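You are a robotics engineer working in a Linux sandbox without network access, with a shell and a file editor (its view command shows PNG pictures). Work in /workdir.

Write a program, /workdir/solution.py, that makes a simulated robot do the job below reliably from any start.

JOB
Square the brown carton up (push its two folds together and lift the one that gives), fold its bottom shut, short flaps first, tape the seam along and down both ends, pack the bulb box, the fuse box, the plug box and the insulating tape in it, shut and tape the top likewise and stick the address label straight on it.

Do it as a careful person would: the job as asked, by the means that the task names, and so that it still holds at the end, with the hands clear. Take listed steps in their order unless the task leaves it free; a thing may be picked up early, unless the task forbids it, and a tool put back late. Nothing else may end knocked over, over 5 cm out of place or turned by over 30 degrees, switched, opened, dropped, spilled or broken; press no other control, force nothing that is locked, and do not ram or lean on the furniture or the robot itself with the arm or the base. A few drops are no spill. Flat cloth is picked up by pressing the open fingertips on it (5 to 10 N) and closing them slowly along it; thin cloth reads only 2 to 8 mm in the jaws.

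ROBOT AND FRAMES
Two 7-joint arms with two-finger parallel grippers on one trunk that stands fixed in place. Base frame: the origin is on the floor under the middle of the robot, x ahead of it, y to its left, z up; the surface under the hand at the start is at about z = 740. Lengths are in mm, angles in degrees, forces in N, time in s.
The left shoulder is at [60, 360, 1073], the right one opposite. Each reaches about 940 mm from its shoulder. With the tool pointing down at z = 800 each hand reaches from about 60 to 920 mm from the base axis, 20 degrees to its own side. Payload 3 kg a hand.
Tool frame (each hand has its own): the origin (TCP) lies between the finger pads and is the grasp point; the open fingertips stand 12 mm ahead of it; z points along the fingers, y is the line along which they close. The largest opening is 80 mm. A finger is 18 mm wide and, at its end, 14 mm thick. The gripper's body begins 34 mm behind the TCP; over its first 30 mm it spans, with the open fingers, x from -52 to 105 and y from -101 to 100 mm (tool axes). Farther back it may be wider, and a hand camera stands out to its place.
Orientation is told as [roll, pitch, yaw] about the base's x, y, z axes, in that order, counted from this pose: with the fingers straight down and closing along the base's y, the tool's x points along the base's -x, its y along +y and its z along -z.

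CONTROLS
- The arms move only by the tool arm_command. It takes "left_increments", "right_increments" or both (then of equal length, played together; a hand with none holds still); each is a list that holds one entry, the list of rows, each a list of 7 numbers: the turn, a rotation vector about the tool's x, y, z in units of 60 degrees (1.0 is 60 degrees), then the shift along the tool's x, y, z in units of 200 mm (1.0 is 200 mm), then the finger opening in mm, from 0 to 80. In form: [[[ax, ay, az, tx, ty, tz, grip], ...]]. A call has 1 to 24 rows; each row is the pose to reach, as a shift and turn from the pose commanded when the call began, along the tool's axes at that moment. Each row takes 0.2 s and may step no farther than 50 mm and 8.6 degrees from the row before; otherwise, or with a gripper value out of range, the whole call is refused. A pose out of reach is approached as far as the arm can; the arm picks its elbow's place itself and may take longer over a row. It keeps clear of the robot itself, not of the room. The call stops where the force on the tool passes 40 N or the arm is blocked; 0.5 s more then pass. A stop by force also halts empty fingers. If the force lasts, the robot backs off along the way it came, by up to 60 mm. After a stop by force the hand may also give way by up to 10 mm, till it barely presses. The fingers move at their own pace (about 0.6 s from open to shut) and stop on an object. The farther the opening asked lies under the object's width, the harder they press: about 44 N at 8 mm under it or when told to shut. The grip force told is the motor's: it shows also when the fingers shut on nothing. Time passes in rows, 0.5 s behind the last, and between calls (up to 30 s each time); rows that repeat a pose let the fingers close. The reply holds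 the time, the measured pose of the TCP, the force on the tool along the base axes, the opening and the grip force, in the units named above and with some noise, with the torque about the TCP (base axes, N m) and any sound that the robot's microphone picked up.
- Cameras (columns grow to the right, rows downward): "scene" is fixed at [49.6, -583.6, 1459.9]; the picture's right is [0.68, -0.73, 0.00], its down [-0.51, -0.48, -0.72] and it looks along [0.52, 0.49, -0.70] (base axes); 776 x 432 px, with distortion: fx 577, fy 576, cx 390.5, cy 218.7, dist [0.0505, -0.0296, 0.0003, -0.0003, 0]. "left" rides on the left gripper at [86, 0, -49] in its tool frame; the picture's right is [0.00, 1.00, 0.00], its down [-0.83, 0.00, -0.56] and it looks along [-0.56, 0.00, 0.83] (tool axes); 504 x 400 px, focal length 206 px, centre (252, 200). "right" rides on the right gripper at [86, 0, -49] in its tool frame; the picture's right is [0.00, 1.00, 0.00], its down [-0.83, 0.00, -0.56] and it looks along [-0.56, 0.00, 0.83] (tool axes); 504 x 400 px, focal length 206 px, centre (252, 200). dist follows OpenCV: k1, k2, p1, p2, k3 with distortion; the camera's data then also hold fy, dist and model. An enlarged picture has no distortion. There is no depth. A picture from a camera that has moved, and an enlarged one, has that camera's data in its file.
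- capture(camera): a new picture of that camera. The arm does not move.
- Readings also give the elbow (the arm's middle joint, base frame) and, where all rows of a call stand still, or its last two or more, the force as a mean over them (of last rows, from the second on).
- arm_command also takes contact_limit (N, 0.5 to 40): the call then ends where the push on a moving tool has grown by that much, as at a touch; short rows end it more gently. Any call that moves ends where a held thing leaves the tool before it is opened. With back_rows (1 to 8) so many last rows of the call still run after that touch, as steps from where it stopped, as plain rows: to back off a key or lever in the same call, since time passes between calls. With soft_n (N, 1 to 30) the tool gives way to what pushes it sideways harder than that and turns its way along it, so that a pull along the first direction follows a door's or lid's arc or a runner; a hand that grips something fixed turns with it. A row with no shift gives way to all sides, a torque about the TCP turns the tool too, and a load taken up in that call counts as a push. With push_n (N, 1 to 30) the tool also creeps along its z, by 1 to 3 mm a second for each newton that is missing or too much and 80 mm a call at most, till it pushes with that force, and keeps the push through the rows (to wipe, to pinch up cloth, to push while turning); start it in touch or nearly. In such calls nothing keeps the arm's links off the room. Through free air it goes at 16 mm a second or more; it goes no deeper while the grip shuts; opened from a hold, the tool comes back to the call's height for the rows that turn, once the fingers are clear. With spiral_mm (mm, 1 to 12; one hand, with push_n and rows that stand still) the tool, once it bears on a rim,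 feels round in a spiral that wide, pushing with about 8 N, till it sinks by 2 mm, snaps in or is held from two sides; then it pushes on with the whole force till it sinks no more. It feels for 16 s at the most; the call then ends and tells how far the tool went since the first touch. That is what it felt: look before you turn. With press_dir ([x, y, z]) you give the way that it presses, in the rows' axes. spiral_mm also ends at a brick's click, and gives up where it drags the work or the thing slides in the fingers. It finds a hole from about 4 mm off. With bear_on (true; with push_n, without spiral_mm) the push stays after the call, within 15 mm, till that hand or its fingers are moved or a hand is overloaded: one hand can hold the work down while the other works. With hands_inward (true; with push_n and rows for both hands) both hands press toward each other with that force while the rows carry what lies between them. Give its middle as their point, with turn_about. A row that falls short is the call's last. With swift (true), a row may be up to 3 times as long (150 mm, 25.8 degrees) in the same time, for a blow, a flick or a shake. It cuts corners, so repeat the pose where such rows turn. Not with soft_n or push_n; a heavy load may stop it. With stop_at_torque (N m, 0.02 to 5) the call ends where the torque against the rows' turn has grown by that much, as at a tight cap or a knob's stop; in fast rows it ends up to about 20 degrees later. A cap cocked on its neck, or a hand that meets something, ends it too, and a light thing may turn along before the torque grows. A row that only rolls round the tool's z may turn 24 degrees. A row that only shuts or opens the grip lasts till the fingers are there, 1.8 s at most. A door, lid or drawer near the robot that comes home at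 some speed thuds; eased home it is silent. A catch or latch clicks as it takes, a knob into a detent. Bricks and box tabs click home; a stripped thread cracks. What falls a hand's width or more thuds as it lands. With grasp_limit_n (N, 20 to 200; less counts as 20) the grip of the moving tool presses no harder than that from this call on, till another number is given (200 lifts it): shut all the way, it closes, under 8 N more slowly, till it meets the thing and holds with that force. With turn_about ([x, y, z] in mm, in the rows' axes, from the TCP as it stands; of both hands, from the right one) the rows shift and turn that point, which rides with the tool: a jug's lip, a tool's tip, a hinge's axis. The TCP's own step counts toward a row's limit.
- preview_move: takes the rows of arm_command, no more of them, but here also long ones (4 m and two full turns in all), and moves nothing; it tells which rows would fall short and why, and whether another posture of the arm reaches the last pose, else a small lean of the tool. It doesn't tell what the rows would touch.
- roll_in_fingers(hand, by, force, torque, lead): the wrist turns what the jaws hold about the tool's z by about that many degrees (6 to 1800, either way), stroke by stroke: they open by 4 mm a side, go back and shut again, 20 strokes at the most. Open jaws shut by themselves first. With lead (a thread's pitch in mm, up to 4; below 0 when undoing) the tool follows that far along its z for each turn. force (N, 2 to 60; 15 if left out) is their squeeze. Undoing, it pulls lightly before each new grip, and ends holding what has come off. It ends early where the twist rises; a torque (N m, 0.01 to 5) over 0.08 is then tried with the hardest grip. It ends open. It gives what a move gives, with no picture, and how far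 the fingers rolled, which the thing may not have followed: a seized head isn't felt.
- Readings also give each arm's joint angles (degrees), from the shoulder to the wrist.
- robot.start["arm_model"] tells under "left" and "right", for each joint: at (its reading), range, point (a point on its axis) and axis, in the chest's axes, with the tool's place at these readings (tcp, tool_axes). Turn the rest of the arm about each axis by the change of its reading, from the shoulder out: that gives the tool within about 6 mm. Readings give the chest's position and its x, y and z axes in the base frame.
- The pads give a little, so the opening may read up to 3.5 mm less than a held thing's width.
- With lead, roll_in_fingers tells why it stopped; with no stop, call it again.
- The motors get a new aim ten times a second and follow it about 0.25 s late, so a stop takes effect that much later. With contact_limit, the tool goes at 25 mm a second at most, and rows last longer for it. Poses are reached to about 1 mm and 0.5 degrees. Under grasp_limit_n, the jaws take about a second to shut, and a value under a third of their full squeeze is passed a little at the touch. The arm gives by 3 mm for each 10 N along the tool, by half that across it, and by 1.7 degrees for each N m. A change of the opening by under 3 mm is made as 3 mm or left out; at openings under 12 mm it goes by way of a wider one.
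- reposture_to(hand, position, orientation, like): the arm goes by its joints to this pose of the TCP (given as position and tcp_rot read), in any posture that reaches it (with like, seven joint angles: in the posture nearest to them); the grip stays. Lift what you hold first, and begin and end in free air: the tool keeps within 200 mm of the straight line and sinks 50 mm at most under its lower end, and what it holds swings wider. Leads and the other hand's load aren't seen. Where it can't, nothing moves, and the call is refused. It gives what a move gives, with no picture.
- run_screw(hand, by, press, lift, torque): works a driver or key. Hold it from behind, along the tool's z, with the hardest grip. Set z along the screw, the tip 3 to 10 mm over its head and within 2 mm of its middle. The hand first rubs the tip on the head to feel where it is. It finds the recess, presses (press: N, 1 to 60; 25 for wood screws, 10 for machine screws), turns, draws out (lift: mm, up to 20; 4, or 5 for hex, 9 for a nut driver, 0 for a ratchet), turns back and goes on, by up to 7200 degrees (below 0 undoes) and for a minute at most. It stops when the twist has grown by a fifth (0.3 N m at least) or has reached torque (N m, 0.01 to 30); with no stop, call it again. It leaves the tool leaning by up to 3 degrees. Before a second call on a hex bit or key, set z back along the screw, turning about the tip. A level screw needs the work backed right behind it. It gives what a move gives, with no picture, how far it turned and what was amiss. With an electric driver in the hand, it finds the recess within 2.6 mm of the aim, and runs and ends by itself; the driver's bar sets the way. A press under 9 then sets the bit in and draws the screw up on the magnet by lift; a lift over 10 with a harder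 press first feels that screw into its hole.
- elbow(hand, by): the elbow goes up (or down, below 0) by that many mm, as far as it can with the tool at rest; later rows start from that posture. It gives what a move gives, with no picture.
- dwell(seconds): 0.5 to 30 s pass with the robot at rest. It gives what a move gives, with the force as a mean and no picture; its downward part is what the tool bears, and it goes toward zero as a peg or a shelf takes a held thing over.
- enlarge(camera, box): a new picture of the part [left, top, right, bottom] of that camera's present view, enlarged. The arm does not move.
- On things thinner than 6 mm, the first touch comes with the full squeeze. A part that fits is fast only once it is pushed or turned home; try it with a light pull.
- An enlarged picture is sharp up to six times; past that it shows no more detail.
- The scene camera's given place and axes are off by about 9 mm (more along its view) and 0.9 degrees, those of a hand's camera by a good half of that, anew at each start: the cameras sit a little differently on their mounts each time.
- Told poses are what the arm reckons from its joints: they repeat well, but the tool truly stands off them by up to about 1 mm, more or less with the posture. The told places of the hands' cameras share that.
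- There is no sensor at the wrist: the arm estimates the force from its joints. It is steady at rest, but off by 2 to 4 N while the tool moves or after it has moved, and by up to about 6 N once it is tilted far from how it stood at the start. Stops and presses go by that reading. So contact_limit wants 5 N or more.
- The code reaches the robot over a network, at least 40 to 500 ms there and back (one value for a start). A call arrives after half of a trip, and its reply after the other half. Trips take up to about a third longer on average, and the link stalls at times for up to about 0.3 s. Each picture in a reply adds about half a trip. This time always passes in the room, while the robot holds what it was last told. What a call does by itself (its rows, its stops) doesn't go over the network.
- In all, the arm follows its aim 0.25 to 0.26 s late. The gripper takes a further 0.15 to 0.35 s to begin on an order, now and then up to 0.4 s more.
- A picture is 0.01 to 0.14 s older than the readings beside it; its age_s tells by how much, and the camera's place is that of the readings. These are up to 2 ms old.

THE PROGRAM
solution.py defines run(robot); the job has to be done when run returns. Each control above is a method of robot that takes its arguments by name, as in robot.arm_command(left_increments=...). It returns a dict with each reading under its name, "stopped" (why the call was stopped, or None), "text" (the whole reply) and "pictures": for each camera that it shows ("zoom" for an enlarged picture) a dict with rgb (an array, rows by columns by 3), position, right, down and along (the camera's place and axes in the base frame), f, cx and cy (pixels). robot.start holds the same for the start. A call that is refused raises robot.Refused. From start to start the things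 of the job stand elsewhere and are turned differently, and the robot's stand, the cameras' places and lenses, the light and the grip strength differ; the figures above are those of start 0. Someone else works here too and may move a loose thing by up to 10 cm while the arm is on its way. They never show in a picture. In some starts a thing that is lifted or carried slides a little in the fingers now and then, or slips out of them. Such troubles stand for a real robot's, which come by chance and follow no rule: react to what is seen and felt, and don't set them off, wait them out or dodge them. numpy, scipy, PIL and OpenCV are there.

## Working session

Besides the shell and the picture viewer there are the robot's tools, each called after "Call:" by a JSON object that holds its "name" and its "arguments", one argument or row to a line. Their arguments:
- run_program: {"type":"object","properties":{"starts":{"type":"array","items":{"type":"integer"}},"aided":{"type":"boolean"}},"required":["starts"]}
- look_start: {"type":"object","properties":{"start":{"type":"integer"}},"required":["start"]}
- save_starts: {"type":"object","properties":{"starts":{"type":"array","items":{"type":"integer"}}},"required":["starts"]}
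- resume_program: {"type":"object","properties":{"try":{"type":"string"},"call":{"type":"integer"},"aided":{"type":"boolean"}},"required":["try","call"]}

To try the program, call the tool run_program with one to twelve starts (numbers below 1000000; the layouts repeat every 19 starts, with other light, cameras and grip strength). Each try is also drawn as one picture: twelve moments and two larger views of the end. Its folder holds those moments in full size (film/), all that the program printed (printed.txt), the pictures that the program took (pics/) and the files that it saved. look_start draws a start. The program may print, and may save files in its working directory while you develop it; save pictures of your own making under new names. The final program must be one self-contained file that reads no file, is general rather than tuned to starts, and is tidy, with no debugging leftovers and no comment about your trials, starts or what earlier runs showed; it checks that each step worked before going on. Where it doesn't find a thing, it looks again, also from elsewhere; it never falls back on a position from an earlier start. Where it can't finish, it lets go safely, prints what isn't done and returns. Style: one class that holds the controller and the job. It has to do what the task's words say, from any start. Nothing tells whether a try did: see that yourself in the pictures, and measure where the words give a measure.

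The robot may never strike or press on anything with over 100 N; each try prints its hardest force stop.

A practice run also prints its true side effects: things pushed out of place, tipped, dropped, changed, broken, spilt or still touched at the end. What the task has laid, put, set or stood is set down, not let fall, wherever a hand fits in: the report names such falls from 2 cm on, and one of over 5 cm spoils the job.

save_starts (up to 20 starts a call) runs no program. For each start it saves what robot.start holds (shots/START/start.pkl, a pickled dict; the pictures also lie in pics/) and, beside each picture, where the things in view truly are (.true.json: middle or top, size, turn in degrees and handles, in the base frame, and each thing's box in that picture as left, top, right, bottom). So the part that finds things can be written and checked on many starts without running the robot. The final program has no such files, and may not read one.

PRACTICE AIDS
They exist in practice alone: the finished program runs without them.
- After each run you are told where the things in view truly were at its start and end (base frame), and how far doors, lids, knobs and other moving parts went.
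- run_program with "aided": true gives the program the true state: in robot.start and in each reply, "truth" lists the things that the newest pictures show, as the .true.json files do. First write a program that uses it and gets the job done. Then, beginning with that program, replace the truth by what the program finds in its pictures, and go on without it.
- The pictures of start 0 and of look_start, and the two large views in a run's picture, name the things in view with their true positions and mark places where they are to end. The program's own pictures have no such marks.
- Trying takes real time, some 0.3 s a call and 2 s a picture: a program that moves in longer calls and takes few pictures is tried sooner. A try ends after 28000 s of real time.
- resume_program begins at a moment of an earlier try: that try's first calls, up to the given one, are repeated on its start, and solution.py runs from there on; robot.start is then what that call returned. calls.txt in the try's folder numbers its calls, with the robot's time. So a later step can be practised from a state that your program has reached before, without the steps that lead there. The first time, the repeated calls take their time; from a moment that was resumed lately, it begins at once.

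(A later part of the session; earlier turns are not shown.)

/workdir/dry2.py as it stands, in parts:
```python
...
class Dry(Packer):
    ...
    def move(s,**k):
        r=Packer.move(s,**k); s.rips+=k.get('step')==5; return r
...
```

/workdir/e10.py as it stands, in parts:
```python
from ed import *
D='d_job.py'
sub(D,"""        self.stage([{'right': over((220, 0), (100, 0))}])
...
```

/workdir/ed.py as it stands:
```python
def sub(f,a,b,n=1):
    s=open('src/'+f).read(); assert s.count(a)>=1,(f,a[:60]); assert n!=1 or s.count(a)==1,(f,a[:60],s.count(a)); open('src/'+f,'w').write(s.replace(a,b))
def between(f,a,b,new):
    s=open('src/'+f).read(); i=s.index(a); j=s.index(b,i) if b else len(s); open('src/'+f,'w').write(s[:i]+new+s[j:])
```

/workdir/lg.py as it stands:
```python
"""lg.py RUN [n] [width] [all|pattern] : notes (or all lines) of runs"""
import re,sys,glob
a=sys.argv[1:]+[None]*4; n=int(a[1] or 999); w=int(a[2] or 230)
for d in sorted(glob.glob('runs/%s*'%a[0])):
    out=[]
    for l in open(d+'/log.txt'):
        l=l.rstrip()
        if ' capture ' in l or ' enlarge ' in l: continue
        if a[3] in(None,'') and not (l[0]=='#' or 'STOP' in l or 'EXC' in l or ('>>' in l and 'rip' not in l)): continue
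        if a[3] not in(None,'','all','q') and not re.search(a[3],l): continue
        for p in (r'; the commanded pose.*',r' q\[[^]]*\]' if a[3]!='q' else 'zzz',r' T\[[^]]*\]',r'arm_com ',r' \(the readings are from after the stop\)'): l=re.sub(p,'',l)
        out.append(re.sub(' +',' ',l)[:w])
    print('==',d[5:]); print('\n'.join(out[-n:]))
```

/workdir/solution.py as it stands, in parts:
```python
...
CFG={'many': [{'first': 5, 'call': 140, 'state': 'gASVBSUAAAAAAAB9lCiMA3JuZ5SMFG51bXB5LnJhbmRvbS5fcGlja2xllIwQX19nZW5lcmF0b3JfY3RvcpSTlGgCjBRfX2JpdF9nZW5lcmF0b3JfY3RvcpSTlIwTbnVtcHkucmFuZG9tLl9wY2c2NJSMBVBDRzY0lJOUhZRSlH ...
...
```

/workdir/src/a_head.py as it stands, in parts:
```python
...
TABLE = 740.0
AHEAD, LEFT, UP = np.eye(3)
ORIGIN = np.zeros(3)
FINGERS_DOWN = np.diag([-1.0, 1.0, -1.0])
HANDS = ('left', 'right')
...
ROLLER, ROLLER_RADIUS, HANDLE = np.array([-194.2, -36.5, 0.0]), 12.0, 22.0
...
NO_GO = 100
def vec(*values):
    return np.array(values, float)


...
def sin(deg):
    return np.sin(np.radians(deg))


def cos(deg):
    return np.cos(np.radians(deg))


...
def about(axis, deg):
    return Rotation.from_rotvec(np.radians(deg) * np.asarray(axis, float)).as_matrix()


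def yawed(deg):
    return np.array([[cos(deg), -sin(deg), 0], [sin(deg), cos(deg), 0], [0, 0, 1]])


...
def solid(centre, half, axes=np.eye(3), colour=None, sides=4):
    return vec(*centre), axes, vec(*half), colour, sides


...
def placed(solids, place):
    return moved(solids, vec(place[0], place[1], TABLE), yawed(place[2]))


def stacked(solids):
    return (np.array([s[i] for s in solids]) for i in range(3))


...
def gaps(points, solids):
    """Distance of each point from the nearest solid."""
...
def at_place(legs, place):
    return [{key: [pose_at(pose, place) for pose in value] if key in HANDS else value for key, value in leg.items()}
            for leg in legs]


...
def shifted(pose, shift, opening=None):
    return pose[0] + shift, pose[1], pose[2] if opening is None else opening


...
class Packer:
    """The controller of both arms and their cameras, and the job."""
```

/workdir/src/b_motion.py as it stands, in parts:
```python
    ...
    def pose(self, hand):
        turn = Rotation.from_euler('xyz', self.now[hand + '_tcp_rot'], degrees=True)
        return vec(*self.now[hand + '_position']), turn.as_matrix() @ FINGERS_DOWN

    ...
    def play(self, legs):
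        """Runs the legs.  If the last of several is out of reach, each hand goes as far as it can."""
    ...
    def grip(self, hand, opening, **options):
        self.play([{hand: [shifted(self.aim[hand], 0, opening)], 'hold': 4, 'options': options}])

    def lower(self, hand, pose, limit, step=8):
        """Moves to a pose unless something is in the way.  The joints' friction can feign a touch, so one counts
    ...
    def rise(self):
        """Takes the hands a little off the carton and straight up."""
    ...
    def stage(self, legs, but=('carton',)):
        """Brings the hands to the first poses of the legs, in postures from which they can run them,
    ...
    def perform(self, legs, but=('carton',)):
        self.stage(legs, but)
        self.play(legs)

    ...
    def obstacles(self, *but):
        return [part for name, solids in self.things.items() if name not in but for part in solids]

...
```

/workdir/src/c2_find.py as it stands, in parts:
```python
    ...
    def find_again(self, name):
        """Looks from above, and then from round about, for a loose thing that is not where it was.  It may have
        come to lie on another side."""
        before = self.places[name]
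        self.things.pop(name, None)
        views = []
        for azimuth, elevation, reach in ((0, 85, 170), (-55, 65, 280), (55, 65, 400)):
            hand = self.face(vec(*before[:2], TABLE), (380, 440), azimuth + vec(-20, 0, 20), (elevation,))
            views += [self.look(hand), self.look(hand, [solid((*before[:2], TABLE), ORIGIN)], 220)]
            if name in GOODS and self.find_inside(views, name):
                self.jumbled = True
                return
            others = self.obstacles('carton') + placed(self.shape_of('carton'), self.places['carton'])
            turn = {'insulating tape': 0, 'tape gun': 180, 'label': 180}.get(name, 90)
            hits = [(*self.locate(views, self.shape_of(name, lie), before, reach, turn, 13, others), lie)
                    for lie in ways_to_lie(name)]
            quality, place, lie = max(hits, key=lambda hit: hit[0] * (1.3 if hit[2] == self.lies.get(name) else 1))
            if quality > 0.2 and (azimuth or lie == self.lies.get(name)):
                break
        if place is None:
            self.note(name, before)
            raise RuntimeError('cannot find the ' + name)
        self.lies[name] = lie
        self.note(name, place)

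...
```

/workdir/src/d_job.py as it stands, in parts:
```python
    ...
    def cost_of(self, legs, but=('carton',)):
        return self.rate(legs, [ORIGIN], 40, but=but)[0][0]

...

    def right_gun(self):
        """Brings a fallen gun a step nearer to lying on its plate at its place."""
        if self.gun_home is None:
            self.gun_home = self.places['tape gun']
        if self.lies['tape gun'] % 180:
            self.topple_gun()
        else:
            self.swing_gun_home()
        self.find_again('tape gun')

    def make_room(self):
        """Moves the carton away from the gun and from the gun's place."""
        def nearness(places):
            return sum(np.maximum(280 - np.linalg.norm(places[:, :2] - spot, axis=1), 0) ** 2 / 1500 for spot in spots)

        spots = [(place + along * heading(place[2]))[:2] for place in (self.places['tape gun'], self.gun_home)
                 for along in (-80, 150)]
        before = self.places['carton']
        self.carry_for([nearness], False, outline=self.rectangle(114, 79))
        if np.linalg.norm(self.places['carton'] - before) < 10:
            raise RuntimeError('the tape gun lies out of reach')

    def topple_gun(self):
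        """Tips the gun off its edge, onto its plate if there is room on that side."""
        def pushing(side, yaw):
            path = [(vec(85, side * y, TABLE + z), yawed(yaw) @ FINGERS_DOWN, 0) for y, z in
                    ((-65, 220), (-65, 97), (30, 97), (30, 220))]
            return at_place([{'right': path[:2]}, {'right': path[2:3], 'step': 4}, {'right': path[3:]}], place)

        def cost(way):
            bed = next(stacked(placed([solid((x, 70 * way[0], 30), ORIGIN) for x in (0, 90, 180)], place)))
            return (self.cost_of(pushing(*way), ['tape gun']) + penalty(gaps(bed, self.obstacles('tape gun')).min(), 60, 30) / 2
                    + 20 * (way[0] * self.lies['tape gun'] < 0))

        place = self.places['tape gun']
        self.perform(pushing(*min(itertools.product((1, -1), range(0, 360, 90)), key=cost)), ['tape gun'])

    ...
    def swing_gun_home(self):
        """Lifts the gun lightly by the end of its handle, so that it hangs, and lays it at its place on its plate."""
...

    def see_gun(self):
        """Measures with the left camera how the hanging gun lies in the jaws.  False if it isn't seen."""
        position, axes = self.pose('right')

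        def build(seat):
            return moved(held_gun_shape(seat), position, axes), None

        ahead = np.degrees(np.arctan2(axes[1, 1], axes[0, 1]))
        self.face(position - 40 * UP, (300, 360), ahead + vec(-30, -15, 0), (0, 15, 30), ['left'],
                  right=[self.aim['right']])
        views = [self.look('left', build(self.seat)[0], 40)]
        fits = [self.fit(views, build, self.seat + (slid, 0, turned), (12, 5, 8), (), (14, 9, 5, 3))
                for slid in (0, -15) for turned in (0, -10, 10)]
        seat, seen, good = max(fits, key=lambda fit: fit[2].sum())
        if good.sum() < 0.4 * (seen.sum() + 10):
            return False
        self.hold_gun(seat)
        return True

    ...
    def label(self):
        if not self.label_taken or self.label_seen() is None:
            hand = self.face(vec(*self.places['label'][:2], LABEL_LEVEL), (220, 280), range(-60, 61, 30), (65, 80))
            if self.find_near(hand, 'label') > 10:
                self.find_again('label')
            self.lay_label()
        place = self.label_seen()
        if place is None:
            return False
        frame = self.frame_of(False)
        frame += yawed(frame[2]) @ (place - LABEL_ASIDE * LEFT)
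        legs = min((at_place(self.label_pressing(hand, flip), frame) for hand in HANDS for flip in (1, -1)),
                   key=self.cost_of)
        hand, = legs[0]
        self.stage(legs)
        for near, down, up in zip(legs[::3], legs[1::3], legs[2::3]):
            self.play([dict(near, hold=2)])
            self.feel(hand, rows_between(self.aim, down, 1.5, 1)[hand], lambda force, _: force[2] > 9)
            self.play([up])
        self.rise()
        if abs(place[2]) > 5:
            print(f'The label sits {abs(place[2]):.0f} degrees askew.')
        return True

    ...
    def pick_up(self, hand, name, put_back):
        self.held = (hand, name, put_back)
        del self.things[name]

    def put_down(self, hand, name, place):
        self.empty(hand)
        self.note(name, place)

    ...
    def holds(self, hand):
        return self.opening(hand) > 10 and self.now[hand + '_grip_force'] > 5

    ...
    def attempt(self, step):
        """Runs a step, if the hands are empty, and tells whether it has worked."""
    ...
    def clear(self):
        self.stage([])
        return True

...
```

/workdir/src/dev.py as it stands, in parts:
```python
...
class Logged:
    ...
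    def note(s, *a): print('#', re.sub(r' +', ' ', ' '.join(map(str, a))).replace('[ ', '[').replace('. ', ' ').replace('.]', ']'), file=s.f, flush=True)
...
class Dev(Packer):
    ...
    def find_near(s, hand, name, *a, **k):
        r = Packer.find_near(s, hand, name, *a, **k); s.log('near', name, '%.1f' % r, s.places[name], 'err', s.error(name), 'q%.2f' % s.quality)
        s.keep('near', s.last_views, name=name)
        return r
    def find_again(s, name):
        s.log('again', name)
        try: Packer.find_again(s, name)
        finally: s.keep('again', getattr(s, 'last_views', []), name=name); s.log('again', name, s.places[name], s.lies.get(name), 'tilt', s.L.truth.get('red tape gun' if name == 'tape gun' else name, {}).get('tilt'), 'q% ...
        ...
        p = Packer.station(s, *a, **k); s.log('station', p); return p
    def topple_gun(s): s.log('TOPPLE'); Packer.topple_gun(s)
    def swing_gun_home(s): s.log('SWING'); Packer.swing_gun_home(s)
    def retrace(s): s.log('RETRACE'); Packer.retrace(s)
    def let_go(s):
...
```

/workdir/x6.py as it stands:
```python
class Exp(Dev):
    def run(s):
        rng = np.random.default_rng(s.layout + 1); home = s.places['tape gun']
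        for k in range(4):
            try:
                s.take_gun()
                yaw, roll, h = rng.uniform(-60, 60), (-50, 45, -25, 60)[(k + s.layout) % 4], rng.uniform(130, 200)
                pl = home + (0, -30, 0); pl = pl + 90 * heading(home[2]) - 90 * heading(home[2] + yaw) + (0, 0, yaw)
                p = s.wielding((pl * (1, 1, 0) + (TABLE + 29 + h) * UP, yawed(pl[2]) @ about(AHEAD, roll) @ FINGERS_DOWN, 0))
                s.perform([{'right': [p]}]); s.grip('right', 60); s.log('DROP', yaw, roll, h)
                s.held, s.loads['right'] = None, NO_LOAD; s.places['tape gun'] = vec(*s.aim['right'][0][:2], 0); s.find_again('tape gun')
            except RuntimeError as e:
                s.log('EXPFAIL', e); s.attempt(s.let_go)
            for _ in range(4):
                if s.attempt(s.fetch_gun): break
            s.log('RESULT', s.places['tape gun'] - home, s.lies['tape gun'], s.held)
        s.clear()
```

```bash
cd /workdir; python3 lg.py 079_start5 100 150 | grep -v -E 'carton inv|LETGO None' | head -24; python3 lg.py 080_start19 300 150 | grep -v -E 'carton inv|LETGO None|^# again tape gun$' | head -36
```

```text
== 079_start5
# near tape gun 2.9 [517.4 -522.3 -1.4] err [4.3 1.8 1.6] q0.21
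# DROP 4.579722176633183 45 154.0289608869337
# again tape gun
# again tape gun [430.9 -547.1 -3.4] 0 tilt 0 q0.43 err [2.3 2.1 1.6]
# near tape gun 1.6 [431.2 -547.6 -5.4] err [2.5 1.5 -0.4] q0.25
# near tape gun 3.7 [520.8 -520.7 -0.9] err [4.4 1.4 1.1] q0.24
# RESULT [6.2 1.3 1.3] 0 None
# near tape gun 0.9 [520.5 -521.3 -1.9] err [4.1 0.8 0.1] q0.21
204 t419 |r [542 -535 925] [-26 -16 -10] F[1 0 -3] w60.0 g0 >>heard: thud
# DROP -15.711931224554611 -25 156.21477359115175
# again tape gun
# again tape gun [473.6 -596.3 -33.9] 0 tilt 0 q0.24 err [2.6 -0.1 2.1]
# near tape gun 3.9 [474.5 -600 -34.4] err [3.5 -3.8 1.6] q0.20
# near tape gun 4.8 [525.1 -522.4 -0.9] err [5.7 -1.3 1.1] q0.19
# RESULT [10.4 -0.4 1.3] 0 None
# near tape gun 3.2 [524 -519.6 -2.6] err [4.6 1.5 -0.6] q0.19
246 t490 |r [568 -610 943] [61 -8 41] F[-2 0 -3] w60.0 g0 >>heard: thud, thud
# DROP 58.493398822375994 60 174.29293908250023
# again tape gun
# again tape gun [502.4 -239 -123.2] 90 tilt 60 q0.11 err [-52.3 393.6 0.8]
# TOPPLE
# TOPPLE
# TOPPLE
== 080_start19
# near tape gun 1.5 [444.4 -547.3 7.5] err [3.8 2.3 0.5] q0.44
# DROP 1.4185949640308024 -50 196.53245874281546
# again tape gun [370.8 -642.6 29.9] -90 tilt 90 q0.64 err [7.4 3.9 -0.1]
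# TOPPLE
# again tape gun [398.7 -688.6 17.2] -90 tilt 90 q0.61 err [8.3 2.5 0.2]
# TOPPLE
# again tape gun [414.8 -740.7 4.1] -90 tilt 90 q0.60 err [8.7 0.2 0.1]
# TOPPLE
# again tape gun [419.4 -796.4 -9.1] -90 tilt 90 q0.52 err [8.7 -2 -0.1]
# TOPPLE
# again tape gun [410.7 -852.7 -21.4] -90 tilt 90 q0.66 err [7.7 -5.3 0.6]
# TOPPLE
# again tape gun [391 -904.8 -36.1] -90 tilt 90 q0.46 err [6 -7.3 -1.1]
# TOPPLE
# again tape gun [359.4 -949.6 -50.3] -90 tilt 90 q0.53 err [5.7 -8.8 -0.3]
# TOPPLE
# again tape gun [318.5 -984.3 -64.6] -90 tilt 90 q0.52 err [4.6 -8.7 -0.6]
# TOPPLE
# again tape gun [270.8 -1008 -78.3] -90 tilt 90 q0.57 err [2.2 -8.8 -0.3]
# TOPPLE
# again tape gun [219.7 -1020.4 -92.3] -90 tilt 90 q0.57 err [0.8 -10.4 -0.3]
# TOPPLE
289 t610 |r [186 -1104 837] [0 0 -92] F[-1 1 0] w0.0 g16 >>heard: thud, thud
# again tape gun [219.7 -1020.4 -92.3] -90 tilt 90 q0.00 err [0.8 -10.4 -0.3]
# TOPPLE
# again tape gun [219.7 -1020.4 -92.3] -90 tilt 90 q0.00 err [0.8 -10.4 -0.3]
# TOPPLE
# again tape gun [219.7 -1020.4 -92.3] -90 tilt 90 q0.00 err [0.8 -10.4 -0.3]
# RESULT [-223.2 -473.1 -99.9] -90 None
# TOPPLE
# again tape gun [219.7 -1020.4 -92.3] -90 tilt 90 q0.00 err [0.8 -10.4 -0.3]
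# EXPFAIL cannot find the tape gun
# TOPPLE
# again tape gun [219.7 -1020.4 -92.3] -90 tilt 90 q0.00 err [0.8 -10.4 -0.3]
# TOPPLE
```

```bash
cd /workdir; cat > e11.py <<'E'
from ed import *
D='d_job.py'
between(D,'    def right_gun(self):','    def make_room','''    def right_gun(self):
        """Brings a fallen gun a step nearer to lying on its plate at its place."""
        if self.gun_home is None:
            self.gun_home = self.places['tape gun']
        cost, taking, finish = min(self.topplings() if self.lies['tape gun'] % 180 else self.swings(),
                                   key=lambda way: way[0])
        if cost >= NO_GO:
            return self.make_room()
        self.stage(at_place(taking, self.places['tape gun']), ['tape gun'])
        if self.find_near('right', 'tape gun') < 10:
            *approach, down, up = at_place(taking, self.places['tape gun'])
            self.play(approach)
            if self.lower('right', *down['right'], 12):
                self.grip('right', 0, grasp_limit_n=20)
            if self.holds('right') and self.opening('right') < HANDLE + 13:
                self.pick_up('right', 'tape gun', finish)
                self.play([up])
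                finish()
            else:
                self.retrace()
        self.find_again('tape gun')

''')
between(D,'    def topple_gun(self):','    def see_gun(self):','''    def topplings(self):
        """Ways to roll the gun off its edge by its handle, best onto its plate: cost, legs and how to finish."""
        def finish():
            self.grip('right', 70, grasp_limit_n=200)
            self.put_down('right', 'tape gun', place)
            self.move(step=8, right=[shifted(self.aim['right'], -70 * self.aim['right'][1][:, 2])])

        place, roll = self.places['tape gun'], self.lies['tape gun']
        for side in (1, -1):
            legs = [{'right': [(vec(-45, 0, TABLE + (19 if roll > 0 else 30) + height), FINGERS_DOWN, 60)]}
                    for height in (150, 35, 0)]
            legs.append({'right': [(vec(-45, 35 * side, TABLE + 58), about(AHEAD, -42 * side) @ FINGERS_DOWN, 0)],
                         'turn': 4, 'hold': 2})
            bed = next(stacked(placed([solid((x, 70 * side, 30), ORIGIN) for x in (0, 90, 180)], place)))
            yield (self.cost_of(at_place(legs, place), ['tape gun']) + 20 * (side * roll < 0)
                   + 40 * (gaps(bed, self.obstacles('tape gun')).min() < 50)), legs, finish

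    @staticmethod
    def swinging(flip, *rows):
        """The hand on the end of the gun's handle, which slopes by an angle down to the nose.  The nose is drawn
        back by so much and lifted by so much."""
        return {'right': [(vec(206 - back - 286 * cos(slope), 0, TABLE + 286 * sin(slope) + lift),
                           about(LEFT, -pitch) @ yawed(flip) @ FINGERS_DOWN, opening)
                          for slope, back, lift, pitch, opening in rows], 'step': 12}

    def swings(self):
        """Ways to lift the gun lightly by the end of its handle, so that it hangs, and lay it at its place."""
        def finish(laying):
            self.loads['right'] = np.array([(0, 0, 70, 35), (0, 0, 165, 75), (0, 0, 245, 45)])
            self.perform(laying, list(self.things))
            self.grip('right', 56, grasp_limit_n=200)
            self.lies['tape gun'] = 0
            self.put_down('right', 'tape gun', self.gun_home)
            self.rise()

        for flip in (0, 180):
            rows = [(90, 30, 60, 0, 0), (90, 20, 45, 30, 0), (90, 0, 12, 30, 0)]
            rows += [(slope, 40 * sin(2 * slope), 0, np.clip(slope - 35, 0, 30), 0) for slope in range(80, 9, -10)]
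            laying = at_place([self.swinging(flip + self.lies['tape gun'], *rows, (6, 0, 0, 0, 0))], self.gun_home)
            cost = self.cost_of(laying, ['tape gun'])
            for back, pitch in itertools.product((0, 140, 280), (0, -25, 25)):
                rows = [(slope, back * (1 - cos(slope)), 0, pitch * slope / 90, 0) for slope in range(10, 81, 10)]
                legs = [self.swinging(flip, (5, 0, lift, 0, 56)) for lift in (150, 30, 0)]
                legs.append(self.swinging(flip, *rows, (85, back, 60, pitch, 0)))
                yield (cost + self.cost_of(at_place(legs, self.places['tape gun']), ['tape gun']) + 0.01 * back
                       + 0.05 * abs(pitch)), legs, functools.partial(finish, laying)

''')
sub('c2_find.py',"        if place is None:\n            self.note(name, before)","        if quality < 0.12:\n            self.note(name, before)")
sub('dev.py',"    def topple_gun(s): s.log('TOPPLE'); Packer.topple_gun(s)\n    def swing_gun_home(s): s.log('SWING'); Packer.swing_gun_home(s)\n","    def right_gun(s): s.log('RIGHT', s.lies['tape gun']); Packer.right_gun(s)\n")
s=open('x6.py').read().replace("(-50, 45, -25, 60)[(k + s.layout) % 4], rng.uniform(130, 200)","(-50, -70, -35, -60)[(k + s.layout) % 4], rng.uniform(100, 150)").replace("s.layout + 1)","s.layout + CFG.get('seed', 2))").replace("        s.clear()","            if s.gun_home is not None: break\n        s.clear()")
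open('x6.py','w').write(s)
E
python3 e11.py; python3 mk.py from=077_start5:5,077_start17:5,077_start13:5,077_start19:5,077_start7:5,077_start11:5 exp=x6.py >/dev/null; cat dryall.txt d0.txt d1.txt | grep -v -i -e gimbal -e as_euler | cut -c1-50 | wc -l
```

```text
38
```

Call:
{"name": "resume_program", "arguments": {
  "try": "077_start19",
  "call": 156,
  "aided": true
}}

```text
start 19: the program ran to its end; ended at 643 s after 170 calls; force stops 0; side effects: none; picture: runs/081_start19/film.png
truly, at the start (base frame, mm): brown carton middle [550.0, -158.0, 742.0], turned -116.0 degrees; bulb box middle [347.0, 17.0, 760.0], turned -76.0 degrees; brown carton inside top [510.0, -139.0, 818.0], turned -116.0 degrees; fuse box middle [394.0, 146.0, 752.0], turned 150.0 degrees; plug box middle [441.0, 56.0, 760.0], turned 168.0 degrees; insulating tape middle [579.0, 14.0, 749.0], turned 107.0 degrees; address label middle [592.0, 142.0, 815.0], turned -101.0 degrees; label feeder middle [618.0, 137.0, 777.0], turned -101.0 degrees; brown carton back wall middle [484.0, -293.0, 751.0], turned to 178.0 degrees (shut 90.0, open 0.0); brown carton back top flap middle [564.0, -332.0, 751.0], turned to 0.0 degrees (shut 90.0, open 0.0); brown carton back bottom flap middle [404.0, -254.0, 751.0], turned to 0.0 degrees (shut 90.0, open 0.0); box file middle [863.0, 115.0, 890.0], turned -88.0 degrees; brown carton front top flap middle [630.0, -198.0, 742.0], turned to 0.0 degrees (shut 90.0, open 0.0); brown carton front bottom flap middle [470.0, -119.0, 742.0], turned to 0.0 degrees (shut 90.0, open 0.0); brown carton left wall middle [566.0, -127.0, 748.0], turned to 2.0 degrees (shut 90.0, open 0.0); red tape gun middle [493.0, -525.0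, 769.0], turned 7.0 degrees
truly, at the end (base frame, mm): brown carton middle [405.0, -154.0, 866.0], turned -140.0 degrees; bulb box middle [347.0, 17.0, 760.0], turned -76.0 degrees; plug box middle [441.0, 56.0, 760.0], turned 168.0 degrees; insulating tape middle [579.0, 14.0, 749.0], turned 107.0 degrees; address label middle [592.0, 142.0, 815.0], turned -101.0 degrees; brown carton right bottom flap middle [397.0, -262.0, 913.0], turned to 90.0 degrees (shut 90.0, open 0.0); brown carton right wall middle [367.0, -286.0, 866.0], turned to 88.3 degrees (shut 90.0, open 0.0); brown carton back bottom flap middle [481.0, -251.0, 940.0], turned to 52.7 degrees (shut 90.0, open 0.0); red tape gun middle [502.0, -522.0, 769.0], turned 7.0 degrees; brown carton back wall middle [501.0, -274.0, 866.0], turned to 91.7 degrees (shut 90.0, open 0.0); brown carton front bottom flap middle [424.0, -177.0, 941.0], turned to 51.9 degrees (shut 90.0, open 0.0); brown carton right top flap middle [367.0, -286.0, 782.0], turned to -0.0 degrees (shut 90.0, open 0.0)
truly, parts that move: brown carton back wall turns from 90 (shut) to 0 (open) degrees: 178 at the start, 91.7 to 178 on the way, 91.7 at the end; brown carton back top flap turns from 90 (shut) to 0 (open) degrees: 0 at the start, 0 to 1.2 on the way, 1.2 at the end; brown carton back bottom flap turns from 90 (shut) to 0 (open) degrees: 0 at the start, 0 to 52.7 on the way, 52.7 at the end; brown carton front top flap turns from 90 (shut) to 0 (open) degrees: 0 at the start, 0 to 0.6 on the way, 0.6 at the end; brown carton front bottom flap turns from 90 (shut) to 0 (open) degrees: 0 at the start, 0 to 51.9 on the way, 51.9 at the end; brown carton left wall turns from 90 (shut) to 0 (open) degrees: 2 at the start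, 2 to 88.3 on the way, 88.3 at the end; brown carton right bottom flap turns from 90 (shut) to 0 (open) degrees: 90 at the start, 90 to 90 on the way, 90 at the end; brown carton left bottom flap turns from 90 (shut) to 0 (open) degrees: 90.4 at the start, 90.4 to 90.4 on the way, 90.4 at the end
```

```bash
cd /workdir; python3 lg.py 081_start19 300 150 | grep -v -E 'carton inv|LETGO None|^# again tape gun$' | head -40; sed -e 's/ |[0-9]* *|/|/g' dryall.txt | grep -o -E '^[0-9]+|FAIL.*|NOTOK|NOWAY|![a-z_/]*[0-9]+|cpu.*' | tr '\n' ' ' | sed 's/\[\] /\n/g' | cut -c1-250
```

```text
== 081_start19
# near tape gun 1.5 [444.4 -547.4 7.4] err [3.8 2.2 0.4] q0.38
# DROP -28.606543890082033 -50 114.92455717070617
# again tape gun [409.6 -616.5 -7.5] 0 tilt 0 q0.40 err [2.5 1.7 0.5]
# near tape gun 2.0 [411.5 -616.4 -8.1] err [4.5 1.8 -0.1] q0.44
# near tape gun 1.6 [445.9 -546.8 7.3] err [3.3 1.8 0.3] q0.38
# RESULT [3 0.6 -0.3] 0 None
# near tape gun 0.4 [445.5 -546.7 7.4] err [2.9 1.9 0.4] q0.35
# EXPFAIL no posture of the arms fits
# LETGO ('right', 'tape gun')
# near tape gun 2.9 [448.1 -545.3 7.5] err [3.5 2.2 0.5] q0.36
# RESULT [5.2 2 -0.1] 0 None
# near tape gun 0.4 [448.5 -545.3 7.5] err [3.9 2.3 0.5] q0.40
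# DROP 12.012063115878476 -35 136.42802634058972
# again tape gun [433 -679.3 30.7] 0 tilt 0 q0.49 err [-0.3 2.8 0.7]
# near tape gun 4.2 [436.9 -681 31.3] err [3.5 1.1 1.3] q0.36
# near tape gun 3.0 [450.8 -543.4 7.2] err [3.2 2.2 0.2] q0.39
# RESULT [7.9 4 -0.3] 0 None
# near tape gun 0.2 [450.7 -543.6 7.1] err [3.1 2 0.1] q0.40
# DROP -37.45187119600759 -60 102.7573313666534
# again tape gun [587.7 -616.3 169.2] 0 tilt 0 q0.21 err [188 16.9 -0.8]
# near tape gun 21.4 [586.3 -635.9 156.9] err [186.6 -2.7 -13.1] q0.15
# again tape gun [402.4 -633.1 -9 ] 0 tilt 0 q0.28 err [2.7 0.1 1 ]
# near tape gun 2.2 [403.6 -631.4 -10.2] err [3.9 1.8 -0.2] q0.45
# near tape gun 2.6 [453.3 -543.6 7 ] err [3.7 3 -0 ] q0.41
# RESULT [10.3 3.7 -0.6] 0 None
0 cpu130 
1 cpu134 
2 cpu173 
3 cpu148 
4 cpu172 
5 cpu124 
6 cpu144 
7 !work/tip_on_end24 !work/tip_upright19 cpu108 
8 cpu156 
9 !work/square_up16 cpu144 
10 cpu171 
11 !work/square_up15 cpu233 
12 cpu150 
13 cpu133 
14 cpu324 
15 cpu160 
16 cpu147 
17 cpu178 
18 cpu132 
```

```bash
cd /workdir; cat > x7.py <<'E'
class Exp(Dev):
    def run(s):
        s.aim = {h: (*s.pose(h), min(s.opening(h), 80)) for h in HANDS}
        if s.gun_home is None: s.gun_home = s.places['tape gun']
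        home = s.gun_home; s.log('home', home)
        s.attempt(s.see_carton); s.places['tape gun'] = home * (1, 1, 0); s.attempt(lambda: s.find_again('tape gun'))
        for _ in range(4):
            if s.attempt(s.fetch_gun): break
        s.log('RESULT', s.places['tape gun'] - home, s.lies['tape gun'], s.held)
        if s.flaps[::2].max() < 70 and s.places['carton'][1] > -200: s.attempt(s.tape)
        s.clear()
E
python3 - <<'E'
from ed import *
sub('c2_find.py',"if quality > 0.2 and (azimuth or lie == self.lies.get(name)):","if quality > 0.2 and (azimuth or (quality > 0.3 and lie == self.lies.get(name))):")
E
grep -a -n -m1 -B2 'TOPPLE' runs/080_start19/log.txt | cut -c1-60; grep -a -m1 -B2 'SWING' runs/078_start5/log.txt | cut -c1-60; python3 mk.py from=077_start19:5 exp=x7.py
```

```text
33-187 enlarge t0 {'camera': 'right'} 
34-# again tape gun [370.8 -642.6 29.9] -90 tilt 90 q0.64 er
35:# TOPPLE
247 enlarge t0 {'camera': 'right'} 
# again tape gun [505.2 -313.3 16.6] 180 tilt 176 q0.43 err 
# SWING
077_start19 call 156
```

```bash
cd /workdir; ls; wc -l src/*.py; cat x7.py; cat mk.py
```

```text
base.py
d0.txt
d1.txt
dbg.py
dr.sh
dry
dry.py
dry2.py
dryall.txt
e1.py
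e10.py
e11.py
e2.py
e3.py
e4.py
e5.py
e6.py
e7.py
e8.py
e9.py
ed.py
extra.json
gapat.py
gun.py
jm.py
k1.py
k2.py
k3.py
k4.py
k5.py
kin.py
last.sh
lastlog.py
lay.py
lb.py
lg.py
mk.py
mk.sh
mkworld.py
montage.py
mounts19.pkl
ortho.py
pics
pk.py
plan.py
pr.py
runs
shots
show.py
smoke.py
solution.py
sq.py
src
src_072
src_074
src_076
src_077
start0
sv.py
t1.py
t10.py
t11.py
t12.py
t13.py
t14.py
t15.py
t16.py
t17.py
t18.py
t19.py
t2.py
t20.py
t21.py
t22.py
t23.py
t24.py
t25.py
t26.py
t27.py
t28.py
t3.py
t4.py
t5.py
t6.py
t7.py
t8.py
t9.py
top.py
tp.py
truth19.json
v
vt.py
world.py
x1.py
x2.py
x3.py
x4.py
x5.py
x6.py
x7.py
   331 src/a_head.py
   362 src/b_motion.py
   234 src/c2_find.py
   221 src/c_vision.py
  1034 src/d_job.py
   154 src/dev.py
  2336 total
class Exp(Dev):
    def run(s):
        s.aim = {h: (*s.pose(h), min(s.opening(h), 80)) for h in HANDS}
        if s.gun_home is None: s.gun_home = s.places['tape gun']
        home = s.gun_home; s.log('home', home)
        s.attempt(s.see_carton); s.places['tape gun'] = home * (1, 1, 0); s.attempt(lambda: s.find_again('tape gun'))
        for _ in range(4):
            if s.attempt(s.fetch_gun): break
        s.log('RESULT', s.places['tape gun'] - home, s.lies['tape gun'], s.held)
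        if s.flaps[::2].max() < 70 and s.places['carton'][1] > -200: s.attempt(s.tape)
        s.clear()
"""mk.py [final] [last=N] [n=PHASES] [from=RUNDIR:PHASE,...] [exp=file]"""
import sys,json,pickle,base64,glob
A=dict(a.split('=') if '=' in a else (a,1) for a in sys.argv[1:])
src=''.join(open('src/'+f+'.py').read() for f in('a_head','b_motion','c_vision','c2_find','d_job'))
if 'final' not in A:
    C={}
    if 'last' in A: C['last']=int(A['last'])
    if 'from' in A:
        C['many']=[]
        for x in A['from'].split(','):
            r,p=x.split(':'); d=sorted(glob.glob(f'runs/{r}*'),key=len)[0]; n,st=pickle.load(open(f'{d}/state{p}.pkl','rb'))
            p=int(p)+(int(p)>5 and r<'078'); st['lies']['tape gun']={1:0,-1:180}.get(st['lies']['tape gun'],st['lies']['tape gun'])
            c=dict(first=int(p),call=n,state=base64.b64encode(pickle.dumps(st)).decode(),key=[float(v) for h in('left','right') for v in st['aim'][h][0]])
            if 'n' in A: c['last']=int(p)+int(A['n'])-1
            C['many'].append(c); print(d.split('/')[1],'call',n)
    X=json.load(open('truth19.json'))
    src+=f"\nCFG={C!r}\nGUNS={ {int(k):v['red tape gun']['centre'][:2] for k,v in X.items()}!r}\n"+open('src/dev.py').read()
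    if 'exp' in A: src+=open(A['exp']).read()
compile(src,'solution.py','exec'); open('solution.py','w').write(src)
```

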